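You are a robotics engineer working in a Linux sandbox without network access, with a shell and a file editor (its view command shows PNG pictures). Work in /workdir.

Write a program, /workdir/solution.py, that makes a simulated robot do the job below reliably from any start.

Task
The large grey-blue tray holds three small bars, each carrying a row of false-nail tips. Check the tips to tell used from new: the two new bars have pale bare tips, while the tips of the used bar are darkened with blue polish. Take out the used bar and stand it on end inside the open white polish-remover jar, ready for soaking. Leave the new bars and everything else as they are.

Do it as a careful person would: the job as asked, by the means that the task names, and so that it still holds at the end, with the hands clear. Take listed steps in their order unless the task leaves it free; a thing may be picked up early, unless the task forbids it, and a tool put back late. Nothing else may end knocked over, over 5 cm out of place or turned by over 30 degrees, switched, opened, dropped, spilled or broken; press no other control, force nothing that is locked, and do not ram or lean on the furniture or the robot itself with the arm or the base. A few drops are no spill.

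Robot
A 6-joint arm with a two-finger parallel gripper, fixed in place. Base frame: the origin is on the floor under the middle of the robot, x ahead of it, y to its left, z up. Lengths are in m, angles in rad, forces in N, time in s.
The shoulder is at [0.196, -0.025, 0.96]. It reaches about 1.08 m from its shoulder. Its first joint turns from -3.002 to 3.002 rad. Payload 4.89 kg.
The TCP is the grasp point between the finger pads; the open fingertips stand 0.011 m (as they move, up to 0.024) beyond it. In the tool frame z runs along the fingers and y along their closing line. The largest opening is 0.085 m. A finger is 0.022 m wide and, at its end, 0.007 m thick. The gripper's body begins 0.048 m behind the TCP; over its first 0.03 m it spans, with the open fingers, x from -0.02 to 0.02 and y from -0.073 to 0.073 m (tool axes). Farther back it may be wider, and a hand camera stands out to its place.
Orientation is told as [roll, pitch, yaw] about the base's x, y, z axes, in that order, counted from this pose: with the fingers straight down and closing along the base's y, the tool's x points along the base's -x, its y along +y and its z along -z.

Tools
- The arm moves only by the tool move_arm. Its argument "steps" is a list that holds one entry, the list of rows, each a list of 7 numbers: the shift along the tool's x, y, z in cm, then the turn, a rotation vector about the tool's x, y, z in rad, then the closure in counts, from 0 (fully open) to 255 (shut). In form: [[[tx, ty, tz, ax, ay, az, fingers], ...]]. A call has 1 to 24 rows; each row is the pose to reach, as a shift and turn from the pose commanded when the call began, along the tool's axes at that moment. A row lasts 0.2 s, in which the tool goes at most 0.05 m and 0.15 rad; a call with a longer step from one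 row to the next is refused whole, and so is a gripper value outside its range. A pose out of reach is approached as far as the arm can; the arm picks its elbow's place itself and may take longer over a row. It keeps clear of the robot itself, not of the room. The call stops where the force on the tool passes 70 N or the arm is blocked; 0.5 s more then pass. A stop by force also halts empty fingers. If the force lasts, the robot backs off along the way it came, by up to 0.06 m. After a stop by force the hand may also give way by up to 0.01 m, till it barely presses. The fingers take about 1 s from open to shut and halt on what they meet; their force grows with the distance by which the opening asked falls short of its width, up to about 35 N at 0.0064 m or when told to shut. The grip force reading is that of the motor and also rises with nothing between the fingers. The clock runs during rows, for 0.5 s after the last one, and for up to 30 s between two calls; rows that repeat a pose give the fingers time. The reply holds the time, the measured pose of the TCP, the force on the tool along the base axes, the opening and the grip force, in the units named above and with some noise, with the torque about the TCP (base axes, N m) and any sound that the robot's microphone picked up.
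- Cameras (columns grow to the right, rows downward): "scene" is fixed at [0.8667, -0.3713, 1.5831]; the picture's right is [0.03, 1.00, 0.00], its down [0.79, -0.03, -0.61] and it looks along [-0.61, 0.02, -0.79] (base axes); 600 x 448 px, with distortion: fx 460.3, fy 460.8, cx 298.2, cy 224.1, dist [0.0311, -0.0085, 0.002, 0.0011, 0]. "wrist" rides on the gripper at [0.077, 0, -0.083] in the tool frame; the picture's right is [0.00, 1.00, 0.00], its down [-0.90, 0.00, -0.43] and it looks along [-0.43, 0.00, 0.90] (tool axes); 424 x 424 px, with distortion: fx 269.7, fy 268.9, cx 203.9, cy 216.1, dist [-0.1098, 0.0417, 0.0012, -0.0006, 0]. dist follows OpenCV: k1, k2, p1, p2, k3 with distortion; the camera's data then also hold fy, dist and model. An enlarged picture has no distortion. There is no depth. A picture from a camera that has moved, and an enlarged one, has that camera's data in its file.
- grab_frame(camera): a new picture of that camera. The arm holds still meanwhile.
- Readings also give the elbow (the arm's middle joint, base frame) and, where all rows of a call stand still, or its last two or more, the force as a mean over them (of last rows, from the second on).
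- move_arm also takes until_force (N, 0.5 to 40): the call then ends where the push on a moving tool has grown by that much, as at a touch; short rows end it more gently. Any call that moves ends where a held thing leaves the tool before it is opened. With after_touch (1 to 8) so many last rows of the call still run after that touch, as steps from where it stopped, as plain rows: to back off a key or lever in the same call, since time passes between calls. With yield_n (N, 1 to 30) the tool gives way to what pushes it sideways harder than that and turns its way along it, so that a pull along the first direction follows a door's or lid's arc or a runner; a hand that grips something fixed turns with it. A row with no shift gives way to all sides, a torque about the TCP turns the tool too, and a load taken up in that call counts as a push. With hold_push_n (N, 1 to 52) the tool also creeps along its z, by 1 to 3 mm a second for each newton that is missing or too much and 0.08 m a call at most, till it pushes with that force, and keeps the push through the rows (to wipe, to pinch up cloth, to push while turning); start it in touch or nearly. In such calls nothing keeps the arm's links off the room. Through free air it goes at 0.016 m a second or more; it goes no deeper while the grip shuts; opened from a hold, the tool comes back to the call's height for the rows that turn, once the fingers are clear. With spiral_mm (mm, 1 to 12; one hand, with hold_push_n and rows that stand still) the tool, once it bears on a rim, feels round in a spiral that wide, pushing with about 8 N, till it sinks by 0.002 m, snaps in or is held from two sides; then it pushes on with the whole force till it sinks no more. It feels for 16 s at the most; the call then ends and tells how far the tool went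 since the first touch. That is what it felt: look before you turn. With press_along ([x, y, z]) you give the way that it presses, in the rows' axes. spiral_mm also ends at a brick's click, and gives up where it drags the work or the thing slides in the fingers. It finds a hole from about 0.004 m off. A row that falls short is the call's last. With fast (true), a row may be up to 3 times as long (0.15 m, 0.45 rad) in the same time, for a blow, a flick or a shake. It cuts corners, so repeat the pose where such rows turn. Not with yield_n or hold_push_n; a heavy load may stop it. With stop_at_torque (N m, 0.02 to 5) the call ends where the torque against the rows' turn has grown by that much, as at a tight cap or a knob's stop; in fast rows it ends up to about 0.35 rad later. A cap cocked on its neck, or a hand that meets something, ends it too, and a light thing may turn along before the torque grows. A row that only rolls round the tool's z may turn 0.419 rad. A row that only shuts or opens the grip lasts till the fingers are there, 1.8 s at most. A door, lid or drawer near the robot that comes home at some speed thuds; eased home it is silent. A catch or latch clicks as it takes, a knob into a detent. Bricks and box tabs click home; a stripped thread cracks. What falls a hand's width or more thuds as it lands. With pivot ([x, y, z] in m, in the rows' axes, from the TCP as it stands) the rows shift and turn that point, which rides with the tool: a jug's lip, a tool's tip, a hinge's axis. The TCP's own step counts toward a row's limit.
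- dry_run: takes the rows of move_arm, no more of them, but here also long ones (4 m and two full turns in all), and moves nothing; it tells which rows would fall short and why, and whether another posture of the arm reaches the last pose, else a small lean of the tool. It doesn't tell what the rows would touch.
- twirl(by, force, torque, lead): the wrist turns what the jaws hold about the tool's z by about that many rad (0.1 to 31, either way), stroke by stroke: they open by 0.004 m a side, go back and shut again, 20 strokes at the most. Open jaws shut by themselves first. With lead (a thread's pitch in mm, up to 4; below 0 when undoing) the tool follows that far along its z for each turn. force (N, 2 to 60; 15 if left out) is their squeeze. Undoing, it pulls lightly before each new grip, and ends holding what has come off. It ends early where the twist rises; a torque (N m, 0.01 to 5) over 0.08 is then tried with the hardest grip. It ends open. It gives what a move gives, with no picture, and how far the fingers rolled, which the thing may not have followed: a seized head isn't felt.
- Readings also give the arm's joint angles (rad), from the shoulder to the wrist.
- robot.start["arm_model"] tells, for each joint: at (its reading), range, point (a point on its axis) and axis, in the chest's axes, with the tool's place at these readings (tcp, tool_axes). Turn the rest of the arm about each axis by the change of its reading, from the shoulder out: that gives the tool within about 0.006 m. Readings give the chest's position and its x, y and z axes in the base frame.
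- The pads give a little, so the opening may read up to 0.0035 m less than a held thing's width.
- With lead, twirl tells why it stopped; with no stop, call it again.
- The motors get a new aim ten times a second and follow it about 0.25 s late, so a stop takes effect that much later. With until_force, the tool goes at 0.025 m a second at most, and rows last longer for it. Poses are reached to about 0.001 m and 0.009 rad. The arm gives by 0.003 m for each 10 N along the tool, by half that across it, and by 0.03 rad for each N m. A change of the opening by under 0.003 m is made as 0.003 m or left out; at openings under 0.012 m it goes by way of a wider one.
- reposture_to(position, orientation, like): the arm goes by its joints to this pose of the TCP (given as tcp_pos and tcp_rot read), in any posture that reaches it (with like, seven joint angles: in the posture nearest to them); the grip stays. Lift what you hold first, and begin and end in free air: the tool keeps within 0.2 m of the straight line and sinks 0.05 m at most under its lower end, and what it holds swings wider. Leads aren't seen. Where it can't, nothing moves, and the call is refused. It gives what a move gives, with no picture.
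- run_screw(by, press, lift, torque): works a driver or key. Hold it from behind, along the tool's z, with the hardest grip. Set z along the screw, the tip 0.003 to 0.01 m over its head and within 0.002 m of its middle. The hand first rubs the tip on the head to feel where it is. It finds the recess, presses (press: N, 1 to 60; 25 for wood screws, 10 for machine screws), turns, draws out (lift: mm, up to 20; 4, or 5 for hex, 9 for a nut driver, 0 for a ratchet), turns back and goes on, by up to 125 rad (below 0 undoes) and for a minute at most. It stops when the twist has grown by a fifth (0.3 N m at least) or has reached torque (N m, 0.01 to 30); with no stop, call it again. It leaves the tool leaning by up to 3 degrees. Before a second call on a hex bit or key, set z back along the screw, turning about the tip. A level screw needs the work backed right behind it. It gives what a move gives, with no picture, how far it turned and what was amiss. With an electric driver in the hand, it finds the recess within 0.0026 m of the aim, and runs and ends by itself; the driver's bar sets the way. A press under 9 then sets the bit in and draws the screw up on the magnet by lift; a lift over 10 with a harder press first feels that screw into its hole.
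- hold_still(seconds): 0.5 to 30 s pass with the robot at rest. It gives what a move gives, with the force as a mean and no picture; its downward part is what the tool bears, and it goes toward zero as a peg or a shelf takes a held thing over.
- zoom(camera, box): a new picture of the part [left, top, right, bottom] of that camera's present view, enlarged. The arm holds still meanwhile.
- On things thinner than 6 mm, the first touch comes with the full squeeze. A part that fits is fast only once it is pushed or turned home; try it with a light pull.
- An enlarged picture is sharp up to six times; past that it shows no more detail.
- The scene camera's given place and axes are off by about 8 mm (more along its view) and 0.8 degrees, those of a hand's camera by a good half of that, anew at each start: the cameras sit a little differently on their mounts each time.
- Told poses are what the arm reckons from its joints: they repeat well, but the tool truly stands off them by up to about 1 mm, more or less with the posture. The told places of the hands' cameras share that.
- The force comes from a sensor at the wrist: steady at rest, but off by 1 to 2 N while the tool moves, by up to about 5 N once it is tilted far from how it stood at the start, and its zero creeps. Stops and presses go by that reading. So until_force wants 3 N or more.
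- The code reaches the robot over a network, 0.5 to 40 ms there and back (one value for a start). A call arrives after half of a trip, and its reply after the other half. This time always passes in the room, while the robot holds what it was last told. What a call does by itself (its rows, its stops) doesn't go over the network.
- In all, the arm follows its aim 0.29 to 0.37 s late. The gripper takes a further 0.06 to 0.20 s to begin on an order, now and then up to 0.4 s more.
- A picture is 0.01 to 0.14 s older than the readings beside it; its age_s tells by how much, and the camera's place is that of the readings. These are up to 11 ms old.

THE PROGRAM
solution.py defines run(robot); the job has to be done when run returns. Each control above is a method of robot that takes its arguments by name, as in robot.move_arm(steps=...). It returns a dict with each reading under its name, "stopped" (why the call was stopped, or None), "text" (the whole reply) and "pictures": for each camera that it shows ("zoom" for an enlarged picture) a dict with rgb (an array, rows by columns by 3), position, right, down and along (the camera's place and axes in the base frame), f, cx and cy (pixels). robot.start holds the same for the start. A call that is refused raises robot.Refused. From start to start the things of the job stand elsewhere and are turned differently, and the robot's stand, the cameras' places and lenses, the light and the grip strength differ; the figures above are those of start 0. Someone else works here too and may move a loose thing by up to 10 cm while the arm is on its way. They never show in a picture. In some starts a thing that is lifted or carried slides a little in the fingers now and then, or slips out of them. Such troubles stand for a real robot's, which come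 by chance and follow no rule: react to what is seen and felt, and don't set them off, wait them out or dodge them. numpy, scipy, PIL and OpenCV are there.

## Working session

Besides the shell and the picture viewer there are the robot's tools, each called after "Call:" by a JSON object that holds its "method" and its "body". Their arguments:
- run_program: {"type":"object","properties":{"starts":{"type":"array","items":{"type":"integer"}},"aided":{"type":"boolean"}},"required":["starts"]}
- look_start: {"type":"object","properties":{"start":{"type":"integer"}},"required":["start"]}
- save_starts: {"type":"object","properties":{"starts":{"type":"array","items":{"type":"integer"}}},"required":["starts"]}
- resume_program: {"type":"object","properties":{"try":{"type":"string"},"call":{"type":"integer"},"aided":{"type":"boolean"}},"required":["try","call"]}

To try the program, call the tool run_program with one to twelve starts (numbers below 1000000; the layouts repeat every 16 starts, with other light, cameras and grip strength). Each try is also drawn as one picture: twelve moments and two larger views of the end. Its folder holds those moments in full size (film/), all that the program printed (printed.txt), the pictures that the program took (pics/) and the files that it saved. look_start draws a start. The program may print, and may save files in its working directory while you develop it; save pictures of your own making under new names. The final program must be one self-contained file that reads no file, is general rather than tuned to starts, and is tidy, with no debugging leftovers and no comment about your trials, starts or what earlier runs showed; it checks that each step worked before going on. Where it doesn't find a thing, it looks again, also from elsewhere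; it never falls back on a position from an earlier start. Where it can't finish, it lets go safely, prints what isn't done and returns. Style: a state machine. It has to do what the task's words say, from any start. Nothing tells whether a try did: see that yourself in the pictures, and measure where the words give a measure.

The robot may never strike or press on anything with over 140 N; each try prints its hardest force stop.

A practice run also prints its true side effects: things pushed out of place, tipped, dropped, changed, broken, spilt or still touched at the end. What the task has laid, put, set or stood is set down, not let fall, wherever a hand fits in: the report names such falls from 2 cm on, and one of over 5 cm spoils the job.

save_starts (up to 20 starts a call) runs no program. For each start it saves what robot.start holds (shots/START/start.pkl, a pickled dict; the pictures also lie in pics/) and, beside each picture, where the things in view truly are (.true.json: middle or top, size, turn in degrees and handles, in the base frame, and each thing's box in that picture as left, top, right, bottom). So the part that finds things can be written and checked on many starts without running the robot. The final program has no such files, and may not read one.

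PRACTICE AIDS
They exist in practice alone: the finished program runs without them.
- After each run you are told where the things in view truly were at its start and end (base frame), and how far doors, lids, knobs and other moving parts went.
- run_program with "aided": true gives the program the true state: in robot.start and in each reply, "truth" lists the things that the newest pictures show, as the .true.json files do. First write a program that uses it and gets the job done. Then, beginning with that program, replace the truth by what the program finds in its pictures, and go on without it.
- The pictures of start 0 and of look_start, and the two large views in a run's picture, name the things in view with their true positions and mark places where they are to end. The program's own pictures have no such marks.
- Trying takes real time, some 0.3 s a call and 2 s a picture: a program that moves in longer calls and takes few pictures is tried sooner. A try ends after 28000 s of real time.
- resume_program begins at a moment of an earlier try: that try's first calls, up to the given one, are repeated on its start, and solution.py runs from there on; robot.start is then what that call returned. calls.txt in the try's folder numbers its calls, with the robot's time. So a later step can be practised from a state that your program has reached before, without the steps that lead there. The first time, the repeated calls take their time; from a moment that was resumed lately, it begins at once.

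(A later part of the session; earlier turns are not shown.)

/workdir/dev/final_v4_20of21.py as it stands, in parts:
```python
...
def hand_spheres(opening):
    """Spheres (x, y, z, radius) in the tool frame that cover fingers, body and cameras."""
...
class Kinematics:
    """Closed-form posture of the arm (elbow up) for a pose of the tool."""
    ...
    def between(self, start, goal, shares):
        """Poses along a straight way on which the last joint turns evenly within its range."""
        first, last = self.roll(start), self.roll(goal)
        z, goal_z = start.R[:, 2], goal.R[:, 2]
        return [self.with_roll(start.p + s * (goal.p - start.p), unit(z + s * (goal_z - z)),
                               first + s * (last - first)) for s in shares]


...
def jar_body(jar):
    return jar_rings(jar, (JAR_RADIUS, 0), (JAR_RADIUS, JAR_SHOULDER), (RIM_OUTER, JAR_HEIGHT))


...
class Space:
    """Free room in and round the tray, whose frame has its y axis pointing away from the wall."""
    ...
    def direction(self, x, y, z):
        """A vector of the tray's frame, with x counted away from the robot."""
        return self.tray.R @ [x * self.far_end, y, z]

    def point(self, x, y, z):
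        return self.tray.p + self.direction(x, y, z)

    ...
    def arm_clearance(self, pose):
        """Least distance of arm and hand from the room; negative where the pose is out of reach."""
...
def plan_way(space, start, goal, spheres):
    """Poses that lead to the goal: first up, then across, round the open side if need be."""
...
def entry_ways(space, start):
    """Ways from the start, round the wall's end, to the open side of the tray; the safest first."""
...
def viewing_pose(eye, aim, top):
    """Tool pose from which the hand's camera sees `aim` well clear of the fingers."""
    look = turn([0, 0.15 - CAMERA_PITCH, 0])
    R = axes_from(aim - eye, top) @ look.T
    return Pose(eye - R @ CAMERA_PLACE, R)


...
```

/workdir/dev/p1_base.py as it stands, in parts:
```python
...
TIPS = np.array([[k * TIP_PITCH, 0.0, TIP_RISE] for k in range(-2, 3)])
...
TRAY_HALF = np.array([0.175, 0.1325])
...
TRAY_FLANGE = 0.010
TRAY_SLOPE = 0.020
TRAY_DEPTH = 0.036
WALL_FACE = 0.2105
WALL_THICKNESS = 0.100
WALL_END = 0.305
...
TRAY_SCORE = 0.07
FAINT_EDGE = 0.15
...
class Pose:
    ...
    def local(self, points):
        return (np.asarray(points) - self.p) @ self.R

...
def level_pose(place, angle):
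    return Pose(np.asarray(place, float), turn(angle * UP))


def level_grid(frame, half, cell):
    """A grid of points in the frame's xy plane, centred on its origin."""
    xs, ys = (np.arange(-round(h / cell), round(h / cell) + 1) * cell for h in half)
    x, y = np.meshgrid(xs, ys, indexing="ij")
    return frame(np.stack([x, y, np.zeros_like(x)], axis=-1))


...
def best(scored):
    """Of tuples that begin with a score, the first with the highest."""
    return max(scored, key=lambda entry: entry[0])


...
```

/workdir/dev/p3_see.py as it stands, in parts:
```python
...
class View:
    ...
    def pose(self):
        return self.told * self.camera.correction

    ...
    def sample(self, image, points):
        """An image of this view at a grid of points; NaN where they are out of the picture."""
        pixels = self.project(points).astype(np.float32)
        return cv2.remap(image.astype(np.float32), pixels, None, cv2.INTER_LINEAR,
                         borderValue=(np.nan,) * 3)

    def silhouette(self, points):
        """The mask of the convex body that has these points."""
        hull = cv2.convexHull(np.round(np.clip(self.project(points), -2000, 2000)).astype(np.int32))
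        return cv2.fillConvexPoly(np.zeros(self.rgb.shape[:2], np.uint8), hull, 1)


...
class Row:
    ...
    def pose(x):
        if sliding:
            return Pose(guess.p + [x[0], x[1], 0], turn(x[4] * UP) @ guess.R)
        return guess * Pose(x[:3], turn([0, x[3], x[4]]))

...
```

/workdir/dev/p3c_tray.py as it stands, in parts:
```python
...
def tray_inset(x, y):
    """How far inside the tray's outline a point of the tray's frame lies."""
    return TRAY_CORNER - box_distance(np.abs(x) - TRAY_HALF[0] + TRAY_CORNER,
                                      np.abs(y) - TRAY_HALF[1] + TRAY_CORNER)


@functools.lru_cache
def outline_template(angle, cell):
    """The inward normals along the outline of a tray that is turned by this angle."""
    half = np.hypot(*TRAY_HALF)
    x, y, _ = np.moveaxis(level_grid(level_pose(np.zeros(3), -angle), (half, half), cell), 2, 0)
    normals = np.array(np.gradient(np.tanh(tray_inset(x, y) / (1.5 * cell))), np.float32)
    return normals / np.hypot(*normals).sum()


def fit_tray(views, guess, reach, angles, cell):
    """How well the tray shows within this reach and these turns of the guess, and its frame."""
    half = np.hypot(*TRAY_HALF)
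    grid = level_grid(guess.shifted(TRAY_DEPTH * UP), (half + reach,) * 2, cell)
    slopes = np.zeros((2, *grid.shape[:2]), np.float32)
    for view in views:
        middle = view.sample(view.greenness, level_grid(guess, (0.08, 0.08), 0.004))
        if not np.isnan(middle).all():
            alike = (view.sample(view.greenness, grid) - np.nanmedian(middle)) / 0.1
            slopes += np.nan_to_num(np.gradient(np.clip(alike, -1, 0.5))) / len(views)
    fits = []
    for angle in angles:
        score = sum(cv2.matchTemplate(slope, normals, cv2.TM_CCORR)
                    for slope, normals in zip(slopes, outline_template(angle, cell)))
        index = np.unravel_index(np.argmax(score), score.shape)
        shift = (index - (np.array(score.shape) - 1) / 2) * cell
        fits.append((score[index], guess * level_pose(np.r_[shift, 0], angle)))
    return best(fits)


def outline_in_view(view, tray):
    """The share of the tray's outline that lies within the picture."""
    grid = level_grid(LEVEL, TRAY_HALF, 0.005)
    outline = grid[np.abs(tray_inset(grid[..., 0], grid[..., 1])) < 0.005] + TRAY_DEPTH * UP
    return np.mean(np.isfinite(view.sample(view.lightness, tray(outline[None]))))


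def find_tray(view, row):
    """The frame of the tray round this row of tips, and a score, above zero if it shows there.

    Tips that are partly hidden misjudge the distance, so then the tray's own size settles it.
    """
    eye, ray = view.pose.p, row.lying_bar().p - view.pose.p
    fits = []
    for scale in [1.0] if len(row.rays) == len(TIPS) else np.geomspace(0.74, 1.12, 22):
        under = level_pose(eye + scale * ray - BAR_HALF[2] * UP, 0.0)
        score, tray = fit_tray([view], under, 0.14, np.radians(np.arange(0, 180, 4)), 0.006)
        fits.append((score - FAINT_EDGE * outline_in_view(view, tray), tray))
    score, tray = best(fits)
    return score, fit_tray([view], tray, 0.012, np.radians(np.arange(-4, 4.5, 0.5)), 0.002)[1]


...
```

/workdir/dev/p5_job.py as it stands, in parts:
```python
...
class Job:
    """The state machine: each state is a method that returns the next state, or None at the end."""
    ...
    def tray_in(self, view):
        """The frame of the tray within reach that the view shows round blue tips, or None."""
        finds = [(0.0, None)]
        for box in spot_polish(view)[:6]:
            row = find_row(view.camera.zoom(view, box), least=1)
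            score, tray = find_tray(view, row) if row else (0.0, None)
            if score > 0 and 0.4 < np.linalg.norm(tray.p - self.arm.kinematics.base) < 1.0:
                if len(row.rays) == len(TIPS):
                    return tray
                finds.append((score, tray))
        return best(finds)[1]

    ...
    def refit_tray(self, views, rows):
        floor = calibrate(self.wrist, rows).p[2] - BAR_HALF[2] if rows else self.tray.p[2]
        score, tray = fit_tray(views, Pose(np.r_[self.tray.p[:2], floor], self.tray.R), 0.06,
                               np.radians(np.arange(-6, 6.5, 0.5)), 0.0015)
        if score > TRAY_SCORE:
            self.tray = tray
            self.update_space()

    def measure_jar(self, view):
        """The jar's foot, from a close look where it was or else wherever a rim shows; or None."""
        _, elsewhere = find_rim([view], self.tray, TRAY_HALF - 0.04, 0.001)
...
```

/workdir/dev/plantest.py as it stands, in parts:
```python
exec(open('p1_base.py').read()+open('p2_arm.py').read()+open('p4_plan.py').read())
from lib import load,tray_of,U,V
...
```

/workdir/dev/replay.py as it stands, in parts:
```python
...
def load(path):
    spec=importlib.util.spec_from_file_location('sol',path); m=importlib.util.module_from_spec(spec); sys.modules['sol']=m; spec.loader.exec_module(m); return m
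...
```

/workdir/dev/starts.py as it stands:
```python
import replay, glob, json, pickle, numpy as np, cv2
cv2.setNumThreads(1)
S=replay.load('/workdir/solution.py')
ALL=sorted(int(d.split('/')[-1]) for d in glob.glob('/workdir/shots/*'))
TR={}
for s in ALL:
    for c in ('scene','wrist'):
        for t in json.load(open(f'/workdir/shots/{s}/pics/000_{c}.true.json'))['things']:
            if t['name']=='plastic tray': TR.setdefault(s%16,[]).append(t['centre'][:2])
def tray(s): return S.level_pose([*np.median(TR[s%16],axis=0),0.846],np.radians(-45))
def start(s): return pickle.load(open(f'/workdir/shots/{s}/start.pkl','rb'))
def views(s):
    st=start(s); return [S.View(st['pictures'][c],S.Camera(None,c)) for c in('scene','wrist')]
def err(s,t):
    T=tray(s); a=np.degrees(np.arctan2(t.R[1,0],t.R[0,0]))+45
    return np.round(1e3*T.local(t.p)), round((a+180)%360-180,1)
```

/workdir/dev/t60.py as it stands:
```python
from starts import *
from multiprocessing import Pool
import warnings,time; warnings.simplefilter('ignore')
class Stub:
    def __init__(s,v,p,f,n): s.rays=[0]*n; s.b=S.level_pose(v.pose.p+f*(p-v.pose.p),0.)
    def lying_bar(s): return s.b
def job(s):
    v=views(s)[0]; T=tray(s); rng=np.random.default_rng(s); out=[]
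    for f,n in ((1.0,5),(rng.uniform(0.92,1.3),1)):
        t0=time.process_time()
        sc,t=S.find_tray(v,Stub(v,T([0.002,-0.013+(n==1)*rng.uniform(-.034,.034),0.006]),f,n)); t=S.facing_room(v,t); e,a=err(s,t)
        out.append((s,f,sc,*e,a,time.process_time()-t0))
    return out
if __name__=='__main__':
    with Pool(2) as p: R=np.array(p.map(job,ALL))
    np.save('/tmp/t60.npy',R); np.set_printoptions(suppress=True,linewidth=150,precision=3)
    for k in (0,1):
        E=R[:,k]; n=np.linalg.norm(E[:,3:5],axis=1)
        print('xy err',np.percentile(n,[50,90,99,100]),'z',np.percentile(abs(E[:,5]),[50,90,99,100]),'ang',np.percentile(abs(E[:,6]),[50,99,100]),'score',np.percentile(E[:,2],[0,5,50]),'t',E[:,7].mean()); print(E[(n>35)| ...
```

View /tmp/m.png

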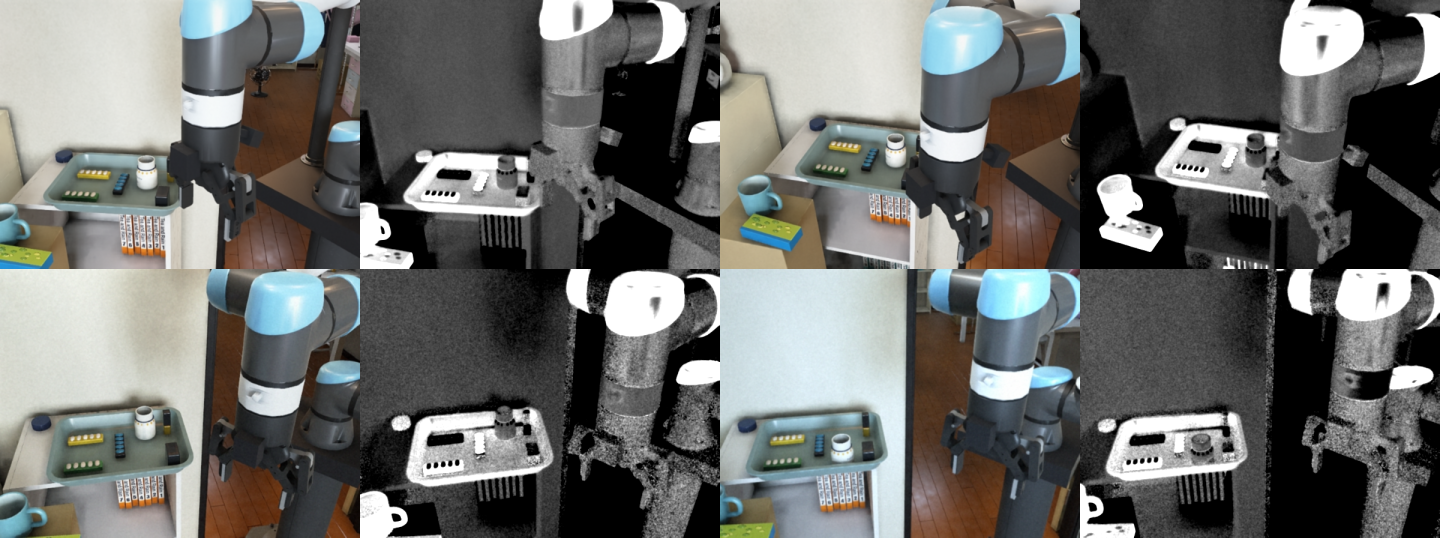

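```bash
cd /workdir/dev && python3 - <<'PY'
def rep(f, a, b):
    s=open(f).read()
    assert s.count(a)==1, (f,a,s.count(a))
    open(f,'w').write(s.replace(a,b))
s=open('p3c_tray.py').read()
a=s.index('@functools.lru_cache'); b=s.index('def fit_tray(')
s=s[:a]+'''def outline_template(angle, cell, eye):
    """The inward normals along the outline that a tray, turned by this angle, shows the eye.

    From a low eye its foot stands out beyond its rim.
    """
    half, turned = np.hypot(*TRAY_HALF) + TRAY_DEPTH, level_pose(np.zeros(3), -angle)
    x, y, _ = np.moveaxis(level_grid(turned, (half, half), cell), 2, 0)
    dx, dy, _ = turned(eye) * TRAY_DEPTH / eye[2]
    inset = np.maximum(tray_inset(x, y), tray_inset(x - dx, y - dy) - TRAY_FOOT)
    normals = np.array(np.gradient(np.tanh(inset / (1.5 * cell))), np.float32)
    return normals / np.hypot(*normals).sum()


'''+s[b:]
open('p3c_tray.py','w').write(s)
rep('p3c_tray.py','''    half = np.hypot(*TRAY_HALF)
    grid = level_grid(guess''','''    half = np.hypot(*TRAY_HALF) + TRAY_DEPTH
    eye = guess.local(np.mean([view.pose.p for view in views], axis=0))
    grid = level_grid(guess''')
rep('p3c_tray.py','outline_template(angle, cell)))','outline_template(angle, cell, eye)))')
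rep('p1_base.py','TRAY_DEPTH = 0.036\n','TRAY_DEPTH = 0.036\nTRAY_FOOT = 0.020\n')
PY
./build.sh final; cat > t62.py <<'PY'
from starts import *
from multiprocessing import Pool
from t60 import Stub
def job(s):
    v=views(s)[0]; T=tray(s); out=[]
    for foot in (0.005,0.01,0.015,0.02,0.025,0.03,0.2):
        S.TRAY_FOOT=foot
        sc,t=S.fit_tray([v],T,0.05,np.radians(np.arange(-3,4,1.)),0.004); e,a=err(s,t); out.append((sc,*e,a))
    return out
if __name__=='__main__':
    with Pool(2) as p: R=np.array(p.map(job,ALL))
    np.set_printoptions(suppress=True,linewidth=150,precision=3)
    for k in range(7):
        E=R[:,k]; n=np.linalg.norm(E[:,1:3],axis=1); print(k,'score',np.percentile(E[:,0],[0,5,25,50]),'xy',np.percentile(n,[50,90,99,100]),E[:,1:3].mean(0))
PY
time python3 t62.py
```

```text
1457 /workdir/solution.py
0 score [0.093 0.111 0.141 0.158] xy [14.422 26.833 42.385 45.607] [ 0.362 -2.009]
1 score [0.098 0.116 0.149 0.166] xy [12.649 25.298 36.133 39.598] [ 0.452 -1.394]
2 score [0.103 0.118 0.16  0.175] xy [12.649 23.324 32.249 39.598] [ 0.597 -1.502]
3 score [0.106 0.121 0.165 0.185] xy [12.    21.541 28.844 39.598] [ 0.416 -1.176]
4 score [0.106 0.139 0.175 0.197] xy [11.314 20.396 28.844 36.878] [ 0.344 -0.416]
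5 score [0.106 0.145 0.175 0.209] xy [11.314 20.    27.994 33.941] [0.434 0.38 ]
6 score [0.101 0.13  0.175 0.204] xy [12.    21.541 29.065 34.409] [0.471 1.629]
real	0m16.828s
user	0m31.595s
sys	0m0.465s
```

```bash
cd /workdir/dev && python3 - <<'PY'
def rep(f, a, b):
    s=open(f).read()
    assert s.count(a)==1, (f,a,s.count(a))
    open(f,'w').write(s.replace(a,b))
rep('p1_base.py','TRAY_FOOT = 0.020\n','')
rep('p3c_tray.py','tray_inset(x - dx, y - dy) - TRAY_FOOT)','tray_inset(x - dx, y - dy) - TRAY_FLANGE - TRAY_SLOPE)')
rep('p3c_tray.py','''    """The frame of the tray round this row of tips, and a score, above zero if it shows there.
''','''    """How well a tray shows round this row of tips, and its frame or None.
''')
rep('p3c_tray.py','''        fits.append((score - FAINT_EDGE * outline_in_view(view, tray), tray))
    score, tray = best(fits)
''','''        if score > TRAY_SCORE:
            fits.append((score - FAINT_EDGE * outline_in_view(view, tray), tray))
    if not fits:
        return 0.0, None
    score, tray = best(fits)
''')
rep('p5_job.py','if score > 0 and 0.4 <','if tray and 0.4 <')
PY
./build.sh final; grep -n '.\{101,\}' ../solution.py; time python3 t60.py
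```

```text
1459 /workdir/solution.py
xy err [11.18  20.248 28.119 37.802] z [0. 0. 0. 0.] ang [0.5 2.  2.5] score [0.037 0.061 0.11 ] t 0.20545515776923026
[[3078.       1.       0.106  -30.      23.       0.      -2.       0.204]]
xy err [ 12.369  23.022  31.077 116.039] z [11.  26.  43.6 77. ] ang [ 0.5  2.9 90.5] score [0.062 0.079 0.124] t 1.9496270932126707
[[ 134.       1.288    0.076   91.     -72.     -77.      90.5      1.99 ]
 [3039.       1.04     0.139  -38.       4.     -20.      -2.       1.925]]
real	4m5.735s
user	7m56.861s
sys	0m0.998s
```

```bash
cd /workdir/dev && cat > t63.py <<'PY'
from starts import *
J={}
for s in ALL:
    for t in json.load(open(f'/workdir/shots/{s}/pics/000_scene.true.json'))['things']:
        if t['name']=='remover jar': J[s%16]=np.array([*t['top'][:2],0.846])
R=[]
for s in ALL:
    v=views(s)[0]; B=tray(s)*S.level_pose([0.002,-0.013,0.006],np.pi/2)
    m=v.silhouette(S.jar_body(J[s%16])); spots=S.TIPS[:,None]+np.linspace(-0.011,0.011,9)[:,None]*[0,1,0]
    hid=np.nanmean(v.sample(m,B(spots)),axis=1)
    box=cv2.dilate(v.silhouette(B(S.BAR_OUTLINE)),np.ones((21,21))); share=(v.polish&(box>0)).sum()/v.silhouette(B(S.BAR_OUTLINE)).sum()
    R.append((s,hid.mean(),share,np.round(hid,1)))
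for r in sorted(R,key=lambda r:-r[1])[:12]: print(r[0],round(r[1],2),round(r[2],2),r[3])
print([(r[0],round(r[2],2)) for r in sorted(R,key=lambda r:r[2])[:10]],np.median([r[2] for r in R]))
PY
python3 t63.py
```

```text
160 0.76 0.11 [0.  1.  1.  1.  0.8]
151 0.6 0.14 [0. 0. 1. 1. 1.]
3040 0.59 0.18 [0.  0.4 1.  1.  0.6]
112 0.47 0.24 [0.  0.4 0.9 0.7 0.3]
2016 0.43 0.23 [0.  0.  0.7 0.9 0.6]
128 0.38 0.32 [0.  0.7 0.7 0.4 0.1]
144 0.23 0.37 [0.  0.  0.  0.6 0.6]
15 0.16 0.34 [0.6 0.2 0.  0.  0. ]
3102 0.12 0.39 [0.  0.  0.  0.  0.6]
7 0.09 0.39 [0.  0.  0.  0.  0.4]
3031 0.05 0.41 [0.  0.  0.  0.  0.2]
109 0.03 0.44 [0.1 0.  0.  0.  0. ]
[(160, np.float64(0.11)), (151, np.float64(0.14)), (3040, np.float64(0.18)), (2016, np.float64(0.23)), (112, np.float64(0.24)), (3092, np.float64(0.29)), (3000, np.float64(0.3)), (3073, np.float64(0.31)), (128, np.float64(0.32)), (162, np.float64(0.32))] 0.45125553914327915
```

Call:
{"method": "run_program", "body": {"starts": [2016,3015,160,151,3040,112,128,3102], "aided": false}}

```text
start 2016: the program ran to its end; ended at 174 s after 106 calls; force stops 0; side effects: none; picture: runs/035_start2016/film.png
truly, at the start (base frame, m): used tip bar middle [0.608, -0.453, 0.855], turned 45.0 degrees; remover jar top [0.602, -0.376, 0.85], turned 135.0 degrees; lipstick cap middle [0.486, -0.387, 0.898], turned -45.0 degrees; lipstick middle [0.486, -0.387, 0.879], turned -45.0 degrees; powder case middle [0.58, -0.3, 0.871], turned -45.0 degrees; nail remover jar middle [0.602, -0.376, 0.886], turned 135.0 degrees
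truly, at the end (base frame, m): used tip bar middle [0.603, -0.371, 0.896], turned -15.0 degrees; remover jar top [0.602, -0.376, 0.85], turned 135.0 degrees; nail remover jar middle [0.602, -0.376, 0.886], turned 135.0 degrees; powder case middle [0.58, -0.3, 0.871], turned -45.0 degrees; lipstick cap middle [0.486, -0.387, 0.898], turned -45.0 degrees; plastic tray middle [0.613, -0.441, 0.862], turned -45.0 degrees; lipstick middle [0.486, -0.387, 0.879], turned -45.0 degrees; bare tip bar middle [0.721, -0.467, 0.855], turned -45.0 degrees; bare tip bar middle [0.643, -0.544, 0.855], turned -45.0 degrees; lid middle [0.665, -0.707, 0.852], turned -45.0 degrees
Setback: the step 'stand_up' failed (stopped in row 6: the held thing left the tool; the commanded pose is now the measured one).
Done: the used bar stands on end in the jar.

start 3015: the program ran to its end; ended at 146 s after 98 calls; force stops 0; side effects: none; picture: runs/035_start3015/film.png
truly, at the start (base frame, m): used tip bar middle [0.538, -0.523, 0.855], turned 45.0 degrees; remover jar top [0.56, -0.414, 0.85], turned -56.0 degrees; powder case middle [0.509, -0.37, 0.871], turned -45.0 degrees; nail remover jar middle [0.56, -0.414, 0.886], turned -56.0 degrees
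truly, at the end (base frame, m): used tip bar middle [0.561, -0.411, 0.896], turned 101.0 degrees; remover jar top [0.56, -0.414, 0.85], turned -56.0 degrees; nail remover jar middle [0.56, -0.414, 0.886], turned -56.0 degrees; powder case middle [0.509, -0.37, 0.871], turned -45.0 degrees; lipstick cap middle [0.416, -0.458, 0.898], turned -45.0 degrees; plastic tray middle [0.543, -0.511, 0.862], turned -45.0 degrees; lipstick middle [0.416, -0.458, 0.879], turned -45.0 degrees; bare tip bar middle [0.651, -0.537, 0.855], turned -45.0 degrees; bare tip bar middle [0.573, -0.615, 0.855], turned -45.0 degrees; face mask box middle [0.838, -0.442, 0.824], turned -51.0 degrees; plastic mug middle [0.827, -0.532, 0.848], turned 125.0 degrees
Setback: the used bar has been moved.
Done: the used bar stands on end in the jar.

start 160: the program ran to its end; ended at 192 s after 113 calls; force stops 0; side effects: none; picture: runs/035_start160/film.png
truly, at the start (base frame, m): used tip bar middle [0.608, -0.452, 0.855], turned 45.0 degrees; remover jar top [0.603, -0.376, 0.85], turned 135.0 degrees; lipstick cap middle [0.487, -0.387, 0.898], turned -45.0 degrees
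truly, at the end (base frame, m): used tip bar middle [0.604, -0.372, 0.896], turned -18.0 degrees; remover jar top [0.603, -0.376, 0.85], turned 135.0 degrees; nail remover jar middle [0.603, -0.376, 0.886], turned 135.0 degrees; powder case middle [0.58, -0.3, 0.871], turned -45.0 degrees; lipstick cap middle [0.487, -0.387, 0.898], turned -45.0 degrees; plastic tray middle [0.613, -0.44, 0.862], turned -45.0 degrees; lipstick middle [0.487, -0.387, 0.879], turned -45.0 degrees; bare tip bar middle [0.721, -0.466, 0.855], turned -45.0 degrees; bare tip bar middle [0.644, -0.544, 0.855], turned -45.0 degrees; lid middle [0.665, -0.707, 0.852], turned -45.0 degrees
Setback: the step 'move_aside' failed (stopped in row 4: the held thing left the tool; the commanded pose is now the measured one).
Done: the used bar stands on end in the jar.

start 151: the program ran to its end; ended at 108 s after 70 calls; force stops 0; side effects: none; picture: runs/035_start151/film.png
truly, at the start (base frame, m): used tip bar middle [0.537, -0.523, 0.855], turned 45.0 degrees; remover jar top [0.56, -0.414, 0.85], turned -56.0 degrees; lipstick cap middle [0.416, -0.458, 0.898], turned -45.0 degrees; lipstick middle [0.416, -0.458, 0.879], turned -45.0 degrees; powder case middle [0.509, -0.371, 0.871], turned -45.0 degrees; nail remover jar middle [0.56, -0.414, 0.886], turned -56.0 degrees; plastic tray middle [0.542, -0.511, 0.862], turned -45.0 degrees; bare tip bar middle [0.573, -0.615, 0.855], turned -45.0 degrees; bare tip bar middle [0.651, -0.537, 0.855], turned -45.0 degrees
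truly, at the end (base frame, m): used tip bar middle [0.562, -0.411, 0.896], turned 94.0 degrees; remover jar top [0.56, -0.414, 0.85], turned -56.0 degrees; nail remover jar middle [0.56, -0.414, 0.886], turned -56.0 degrees; powder case middle [0.509, -0.371, 0.871], turned -45.0 degrees; lipstick cap middle [0.416, -0.458, 0.898], turned -45.0 degrees; plastic tray middle [0.542, -0.511, 0.862], turned -45.0 degrees; lipstick middle [0.416, -0.458, 0.879], turned -45.0 degrees; bare tip bar middle [0.651, -0.537, 0.855], turned -45.0 degrees; bare tip bar middle [0.573, -0.615, 0.855], turned -45.0 degrees
Done: the used bar stands on end in the jar.

start 3040: the program ran to its end; ended at 183 s after 123 calls; force stops 0; side effects: none; picture: runs/035_start3040/film.png
truly, at the start (base frame, m): used tip bar middle [0.608, -0.452, 0.855], turned 45.0 degrees; remover jar top [0.603, -0.376, 0.85], turned 135.0 degrees; lipstick cap middle [0.487, -0.387, 0.898], turned -45.0 degrees
truly, at the end (base frame, m): used tip bar middle [0.601, -0.373, 0.896], turned -29.0 degrees; remover jar top [0.603, -0.376, 0.85], turned 135.0 degrees; nail remover jar middle [0.603, -0.376, 0.886], turned 135.0 degrees; powder case middle [0.58, -0.3, 0.871], turned -45.0 degrees; lipstick cap middle [0.487, -0.387, 0.898], turned -45.0 degrees; plastic tray middle [0.613, -0.44, 0.862], turned -45.0 degrees; lipstick middle [0.487, -0.387, 0.879], turned -45.0 degrees; bare tip bar middle [0.721, -0.466, 0.855], turned -45.0 degrees; bare tip bar middle [0.644, -0.544, 0.855], turned -45.0 degrees; lid middle [0.665, -0.707, 0.852], turned -45.0 degrees
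truly, parts that move: keepsake box lid turns from 0 (shut) to 125 (open) degrees: -0 at the start, -0 to -0 on the way, -0 at the end
Setback: the used bar has been moved.
Done: the used bar stands on end in the jar.

start 112: the program ran to its end; ended at 130 s after 74 calls; force stops 0; side effects: none; picture: runs/035_start112/film.png
truly, at the start (base frame, m): used tip bar middle [0.608, -0.453, 0.855], turned 45.0 degrees; remover jar top [0.602, -0.376, 0.85], turned 135.0 degrees; lipstick cap middle [0.486, -0.387, 0.898], turned -45.0 degrees; lipstick middle [0.486, -0.387, 0.879], turned -45.0 degrees
truly, at the end (base frame, m): used tip bar middle [0.601, -0.374, 0.896], turned -34.0 degrees; remover jar top [0.602, -0.376, 0.85], turned 135.0 degrees; nail remover jar middle [0.602, -0.376, 0.886], turned 135.0 degrees; powder case middle [0.58, -0.3, 0.871], turned -45.0 degrees; lipstick cap middle [0.486, -0.387, 0.898], turned -45.0 degrees; plastic tray middle [0.613, -0.441, 0.862], turned -45.0 degrees; lipstick middle [0.486, -0.387, 0.879], turned -45.0 degrees; bare tip bar middle [0.721, -0.467, 0.855], turned -45.0 degrees; bare tip bar middle [0.643, -0.544, 0.855], turned -45.0 degrees; lid middle [0.665, -0.707, 0.852], turned -45.0 degrees
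Done: the used bar stands on end in the jar.

start 128: the program ran to its end; ended at 100 s after 68 calls; force stops 0; side effects: none; picture: runs/035_start128/film.png
truly, at the start (base frame, m): used tip bar middle [0.608, -0.452, 0.855], turned 45.0 degrees; remover jar top [0.603, -0.376, 0.85], turned 135.0 degrees; powder case middle [0.58, -0.3, 0.871], turned -45.0 degrees; lipstick cap middle [0.487, -0.387, 0.898], turned -45.0 degrees; nail remover jar middle [0.603, -0.376, 0.886], turned 135.0 degrees; lipstick middle [0.487, -0.387, 0.879], turned -45.0 degrees; plastic tray middle [0.613, -0.44, 0.862], turned -45.0 degrees
truly, at the end (base frame, m): used tip bar middle [0.603, -0.371, 0.896], turned -17.0 degrees; remover jar top [0.603, -0.376, 0.85], turned 135.0 degrees; nail remover jar middle [0.603, -0.376, 0.886], turned 135.0 degrees; powder case middle [0.58, -0.3, 0.871], turned -45.0 degrees; lipstick cap middle [0.487, -0.387, 0.898], turned -45.0 degrees; plastic tray middle [0.613, -0.44, 0.862], turned -45.0 degrees; lipstick middle [0.487, -0.387, 0.879], turned -45.0 degrees; bare tip bar middle [0.721, -0.466, 0.855], turned -45.0 degrees; bare tip bar middle [0.644, -0.544, 0.855], turned -45.0 degrees; face mask box middle [0.909, -0.371, 0.824], turned -51.0 degrees; plastic mug middle [0.898, -0.462, 0.848], turned 125.0 degrees; lid middle [0.665, -0.707, 0.852], turned -45.0 degrees; comic book middle [0.5, -0.466, 0.662], turned 135.0 degrees; comic book middle [0.515, -0.48, 0.662], turned 135.0 degrees; comic book middle [0.525, -0.499, 0.662], turned 135.0 degrees; comic book middle [0.544, -0.508, 0.662], turned 135.0 degrees
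Done: the used bar stands on end in the jar.

start 3102: the program ran to its end; ended at 144 s after 97 calls; force stops 0; side effects: none; picture: runs/035_start3102/film.png
truly, at the start (base frame, m): used tip bar middle [0.502, -0.417, 0.855], turned 45.0 degrees; remover jar top [0.511, -0.326, 0.85], turned -36.0 degrees; lipstick cap middle [0.381, -0.352, 0.898], turned -45.0 degrees; powder case middle [0.474, -0.264, 0.871], turned -45.0 degrees; nail remover jar middle [0.511, -0.326, 0.886], turned -36.0 degrees; lipstick middle [0.381, -0.352, 0.879], turned -45.0 degrees; plastic tray middle [0.507, -0.405, 0.862], turned -45.0 degrees; bare tip bar middle [0.615, -0.431, 0.855], turned -45.0 degrees; bare tip bar middle [0.538, -0.509, 0.855], turned -45.0 degrees
truly, at the end (base frame, m): used tip bar middle [0.511, -0.324, 0.896], turned 124.0 degrees; remover jar top [0.511, -0.326, 0.85], turned -36.0 degrees; nail remover jar middle [0.511, -0.326, 0.886], turned -36.0 degrees; powder case middle [0.474, -0.264, 0.871], turned -45.0 degrees; lipstick cap middle [0.381, -0.352, 0.898], turned -45.0 degrees; plastic tray middle [0.507, -0.405, 0.862], turned -45.0 degrees; lipstick middle [0.381, -0.352, 0.879], turned -45.0 degrees; bare tip bar middle [0.615, -0.431, 0.855], turned -45.0 degrees; bare tip bar middle [0.538, -0.509, 0.855], turned -45.0 degrees; face mask box middle [0.803, -0.336, 0.824], turned -51.0 degrees; plastic mug middle [0.792, -0.426, 0.848], turned 125.0 degrees; lid middle [0.559, -0.672, 0.852], turned -45.0 degrees
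Setback: the used bar has been moved.
Done: the used bar stands on end in the jar.
```

```bash
cd /workdir/dev && cat > t64.py <<'PY'
from starts import *
from multiprocessing import Pool
from scipy.spatial.transform import Rotation
R=np.load('/tmp/t60.npy')[:,0]
def job(r):
    s=int(r[0]); st=start(s); K=S.Kinematics(st); T=tray(s)
    est=T*S.level_pose(r[3:6]/1e3,np.radians(r[6]))
    P=S.Pose(np.array(st['tcp_pos'],float),Rotation.from_euler('xyz',st['tcp_rot']).as_matrix()@np.diag([-1.,1,-1]))
    sp,tr=S.Space(est,K),S.Space(T,K)
    way=S.entry_ways(sp,P)[0]; poses=[p for a,b in zip([P]+way,way) for p in K.between(a,b,np.linspace(0,1,14))]
    c=[tr.arm_clearance(p) for p in poses]
    eye,top=S.Job.VIEWPOINTS[0]; first=S.viewing_pose(sp.point(*eye),sp.point(0,0,0.01),sp.direction(*top))
    w=S.plan_way(sp,way[-1],first,S.hand_spheres(0.085)); c2=min(tr.arm_clearance(p) for a,b in zip([way[-1]]+w,w) for p in K.between(a,b,np.linspace(0,1,10)))
    return s,c[0],min(c),c2,*T.local(P.p)[:2]
if __name__=='__main__':
    with Pool(2) as p: E=np.array(p.map(job,R))
    np.set_printoptions(suppress=True,linewidth=150,precision=3)
    print(np.percentile(E[:,2],[0,1,5,25,50]),np.percentile(E[:,3],[0,5,50])); print(E[np.argsort(E[:,2])[:8]])
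PY
time python3 t64.py
```

```text
[-0.012 -0.003  0.005  0.036  0.136] [0.102 0.108 0.122]
[[3044.      -0.012   -0.012    0.115   -0.347   -0.33 ]
 [ 144.      -0.007   -0.007    0.116   -0.26    -0.147]
 [3051.      -0.003   -0.003    0.114   -0.353   -0.338]
 [3052.      -0.002   -0.002    0.123   -0.263   -0.142]
 [3077.      -0.001   -0.001    0.138   -0.331   -0.362]
 [2016.      -0.001   -0.001    0.116   -0.365   -0.201]
 [ 161.       0.001    0.001    0.127   -0.262   -0.135]
 [ 135.       0.002    0.002    0.137   -0.288   -0.149]]
real	1m20.501s
user	2m28.154s
sys	0m6.821s
```

Call:
{"method": "run_program", "body": {"starts": [3044,3051,3077,3052,4000,4001,4002,4003], "aided": false}}

```text
start 3044: the program ran to its end; ended at 314 s after 194 calls; force stops 0; side effects: none; picture: runs/036_start3044/film.png
truly, at the start (base frame, m): used tip bar middle [0.573, -0.488, 0.855], turned 45.0 degrees; remover jar top [0.494, -0.471, 0.85], turned -171.0 degrees; lipstick cap middle [0.451, -0.423, 0.898], turned -45.0 degrees
truly, at the end (base frame, m): used tip bar middle [0.496, -0.469, 0.896], turned 14.0 degrees; lipstick cap middle [0.451, -0.423, 0.898], turned -45.0 degrees; nail remover jar middle [0.494, -0.471, 0.886], turned -171.0 degrees; lipstick middle [0.451, -0.423, 0.879], turned -45.0 degrees; powder case middle [0.544, -0.335, 0.871], turned -45.0 degrees; plastic tray middle [0.578, -0.476, 0.862], turned -45.0 degrees; bare tip bar middle [0.608, -0.58, 0.855], turned -45.0 degrees; bare tip bar middle [0.686, -0.502, 0.855], turned -45.0 degrees; lid middle [0.629, -0.742, 0.852], turned -45.0 degrees
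truly, parts that move: keepsake box lid turns from 0 (shut) to 125 (open) degrees: -0 at the start, -0 to -0 on the way, -0 at the end
Setback: the step 'stand_up' failed (stopped in row 5: the held thing left the tool; the commanded pose is now the measured one).
Setback: the used bar has been moved.
Setback: the step 'stand_up' failed (stopped in row 5: the held thing left the tool; the commanded pose is now the measured one).
Done: the used bar stands on end in the jar.

start 3051: the program ran to its end; ended at 104 s after 85 calls; force stops 0; side effects: none; picture: runs/036_start3051/film.png
truly, at the start (base frame, m): used tip bar middle [0.573, -0.488, 0.855], turned 45.0 degrees; remover jar top [0.484, -0.48, 0.85], turned -175.0 degrees; lipstick cap middle [0.451, -0.423, 0.898], turned -45.0 degrees
truly, at the end (base frame, m): used tip bar middle [0.484, -0.478, 0.896], turned 13.0 degrees; remover jar top [0.484, -0.48, 0.85], turned -175.0 degrees; lipstick cap middle [0.451, -0.423, 0.898], turned -45.0 degrees; nail remover jar middle [0.484, -0.48, 0.886], turned -175.0 degrees; lipstick middle [0.451, -0.423, 0.879], turned -45.0 degrees; powder case middle [0.544, -0.335, 0.871], turned -45.0 degrees; plastic tray middle [0.578, -0.476, 0.862], turned -45.0 degrees; bare tip bar middle [0.608, -0.58, 0.855], turned -45.0 degrees; bare tip bar middle [0.686, -0.502, 0.855], turned -45.0 degrees; lid middle [0.629, -0.742, 0.852], turned -45.0 degrees; comic book middle [0.509, -0.544, 0.662], turned 135.0 degrees; comic book middle [0.521, -0.561, 0.662], turned 135.0 degrees
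Done: the used bar stands on end in the jar.

start 3077: the program ran to its end; ended at 106 s after 75 calls; force stops 0; side effects: none; picture: runs/036_start3077/film.png
truly, at the start (base frame, m): used tip bar middle [0.573, -0.488, 0.855], turned 45.0 degrees; lipstick cap middle [0.451, -0.423, 0.898], turned -45.0 degrees; lipstick middle [0.451, -0.423, 0.879], turned -45.0 degrees
truly, at the end (base frame, m): used tip bar middle [0.493, -0.385, 0.896], turned 55.0 degrees; remover jar top [0.493, -0.387, 0.85], turned -128.0 degrees; lipstick cap middle [0.451, -0.423, 0.898], turned -45.0 degrees; nail remover jar middle [0.493, -0.387, 0.886], turned -128.0 degrees; lipstick middle [0.451, -0.423, 0.879], turned -45.0 degrees; plastic tray middle [0.578, -0.476, 0.862], turned -45.0 degrees; bare tip bar middle [0.686, -0.502, 0.855], turned -45.0 degrees; bare tip bar middle [0.608, -0.58, 0.855], turned -45.0 degrees
Done: the used bar stands on end in the jar.

start 3052: the program ran to its end; ended at 86 s after 55 calls; force stops 0; side effects: none; picture: runs/036_start3052/film.png
truly, at the start (base frame, m): used tip bar middle [0.502, -0.417, 0.855], turned 45.0 degrees; remover jar top [0.426, -0.409, 0.85], turned 45.0 degrees; lipstick cap middle [0.38, -0.352, 0.898], turned -45.0 degrees; lipstick middle [0.38, -0.352, 0.879], turned -45.0 degrees; nail remover jar middle [0.426, -0.409, 0.886], turned 45.0 degrees; powder case middle [0.474, -0.264, 0.871], turned -45.0 degrees; plastic tray middle [0.507, -0.405, 0.862], turned -45.0 degrees
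truly, at the end (base frame, m): used tip bar middle [0.428, -0.406, 0.896], turned -131.0 degrees; remover jar top [0.426, -0.409, 0.85], turned 45.0 degrees; lipstick cap middle [0.38, -0.352, 0.898], turned -45.0 degrees; nail remover jar middle [0.426, -0.409, 0.886], turned 45.0 degrees; lipstick middle [0.38, -0.352, 0.879], turned -45.0 degrees; plastic tray middle [0.507, -0.405, 0.862], turned -45.0 degrees; powder case middle [0.474, -0.264, 0.871], turned -45.0 degrees; bare tip bar middle [0.537, -0.509, 0.855], turned -45.0 degrees; bare tip bar middle [0.615, -0.431, 0.855], turned -45.0 degrees; lid middle [0.559, -0.672, 0.852], turned -45.0 degrees
Done: the used bar stands on end in the jar.

start 4000: the program ran to its end; ended at 138 s after 97 calls; force stops 0; side effects: none; picture: runs/036_start4000/film.png
truly, at the start (base frame, m): used tip bar middle [0.608, -0.452, 0.855], turned 45.0 degrees; remover jar top [0.603, -0.376, 0.85], turned 135.0 degrees; powder case middle [0.58, -0.3, 0.871], turned -45.0 degrees; lipstick cap middle [0.487, -0.387, 0.898], turned -45.0 degrees; nail remover jar middle [0.603, -0.376, 0.886], turned 135.0 degrees; lipstick middle [0.487, -0.387, 0.879], turned -45.0 degrees; plastic tray middle [0.613, -0.44, 0.862], turned -45.0 degrees
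truly, at the end (base frame, m): used tip bar middle [0.604, -0.375, 0.896], turned -28.0 degrees; remover jar top [0.603, -0.376, 0.85], turned 135.0 degrees; nail remover jar middle [0.603, -0.376, 0.886], turned 135.0 degrees; powder case middle [0.58, -0.3, 0.871], turned -45.0 degrees; lipstick cap middle [0.487, -0.387, 0.898], turned -45.0 degrees; plastic tray middle [0.613, -0.44, 0.862], turned -45.0 degrees; lipstick middle [0.487, -0.387, 0.879], turned -45.0 degrees; bare tip bar middle [0.721, -0.466, 0.855], turned -45.0 degrees; bare tip bar middle [0.644, -0.544, 0.855], turned -45.0 degrees; face mask box middle [0.909, -0.371, 0.824], turned -51.0 degrees; plastic mug middle [0.898, -0.462, 0.848], turned 125.0 degrees; lid middle [0.665, -0.707, 0.852], turned -45.0 degrees
Setback: the used bar has been moved.
Done: the used bar stands on end in the jar.

start 4001: the program ran to its end; ended at 79 s after 54 calls; force stops 0; side effects: none; picture: runs/036_start4001/film.png
truly, at the start (base frame, m): used tip bar middle [0.502, -0.417, 0.855], turned 45.0 degrees; remover jar top [0.421, -0.397, 0.85], turned -55.0 degrees; lipstick cap middle [0.38, -0.352, 0.898], turned -45.0 degrees; lipstick middle [0.38, -0.352, 0.879], turned -45.0 degrees; nail remover jar middle [0.421, -0.397, 0.886], turned -55.0 degrees; powder case middle [0.474, -0.264, 0.871], turned -45.0 degrees; plastic tray middle [0.507, -0.405, 0.862], turned -45.0 degrees; bare tip bar middle [0.537, -0.509, 0.855], turned -45.0 degrees
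truly, at the end (base frame, m): used tip bar middle [0.422, -0.393, 0.896], turned 108.0 degrees; remover jar top [0.421, -0.397, 0.85], turned -55.0 degrees; lipstick cap middle [0.38, -0.352, 0.898], turned -45.0 degrees; nail remover jar middle [0.421, -0.397, 0.886], turned -55.0 degrees; lipstick middle [0.38, -0.352, 0.879], turned -45.0 degrees; powder case middle [0.474, -0.264, 0.871], turned -45.0 degrees; plastic tray middle [0.507, -0.405, 0.862], turned -45.0 degrees; bare tip bar middle [0.537, -0.509, 0.855], turned -45.0 degrees; bare tip bar middle [0.615, -0.431, 0.855], turned -45.0 degrees; lid middle [0.559, -0.672, 0.852], turned -45.0 degrees
Done: the used bar stands on end in the jar.

start 4002: the program ran to its end; ended at 129 s after 84 calls; force stops 0; side effects: none; picture: runs/036_start4002/film.png
truly, at the start (base frame, m): used tip bar middle [0.537, -0.382, 0.855], turned 45.0 degrees; remover jar top [0.479, -0.341, 0.85], turned 59.0 degrees; powder case middle [0.509, -0.229, 0.871], turned -45.0 degrees
truly, at the end (base frame, m): used tip bar middle [0.48, -0.337, 0.896], turned -129.0 degrees; remover jar top [0.479, -0.341, 0.85], turned 59.0 degrees; lipstick cap middle [0.416, -0.317, 0.898], turned -45.0 degrees; nail remover jar middle [0.479, -0.341, 0.886], turned 59.0 degrees; powder case middle [0.509, -0.229, 0.871], turned -45.0 degrees; lipstick middle [0.416, -0.317, 0.879], turned -45.0 degrees; plastic tray middle [0.542, -0.37, 0.862], turned -45.0 degrees; bare tip bar middle [0.651, -0.396, 0.855], turned -45.0 degrees; bare tip bar middle [0.573, -0.474, 0.855], turned -45.0 degrees; lid middle [0.594, -0.636, 0.852], turned -45.0 degrees; plastic mug middle [0.827, -0.391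, 0.848], turned 125.0 degrees; comic book middle [0.429, -0.396, 0.662], turned 135.0 degrees; comic book middle [0.401, -0.365, 0.662], turned 135.0 degrees; comic book middle [0.444, -0.41, 0.662], turned 135.0 degrees; comic book middle [0.411, -0.385, 0.662], turned 135.0 degrees; comic book middle [0.454, -0.428, 0.662], turned 135.0 degrees
Setback: the used bar has been moved.
Done: the used bar stands on end in the jar.

start 4003: the program ran to its end; ended at 84 s after 55 calls; force stops 0; side effects: none; picture: runs/036_start4003/film.png
truly, at the start (base frame, m): used tip bar middle [0.502, -0.417, 0.855], turned 45.0 degrees; remover jar top [0.429, -0.404, 0.85], turned -146.0 degrees; powder case middle [0.474, -0.264, 0.871], turned -45.0 degrees
truly, at the end (base frame, m): used tip bar middle [0.428, -0.401, 0.896], turned 42.0 degrees; remover jar top [0.429, -0.405, 0.85], turned -146.0 degrees; lipstick cap middle [0.38, -0.352, 0.898], turned -45.0 degrees; nail remover jar middle [0.429, -0.405, 0.886], turned -146.0 degrees; lipstick middle [0.38, -0.352, 0.879], turned -45.0 degrees; powder case middle [0.474, -0.264, 0.871], turned -45.0 degrees; plastic tray middle [0.507, -0.405, 0.862], turned -45.0 degrees; bare tip bar middle [0.537, -0.509, 0.855], turned -45.0 degrees; bare tip bar middle [0.615, -0.431, 0.855], turned -45.0 degrees; lid middle [0.559, -0.672, 0.852], turned -45.0 degrees
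Done: the used bar stands on end in the jar.
```

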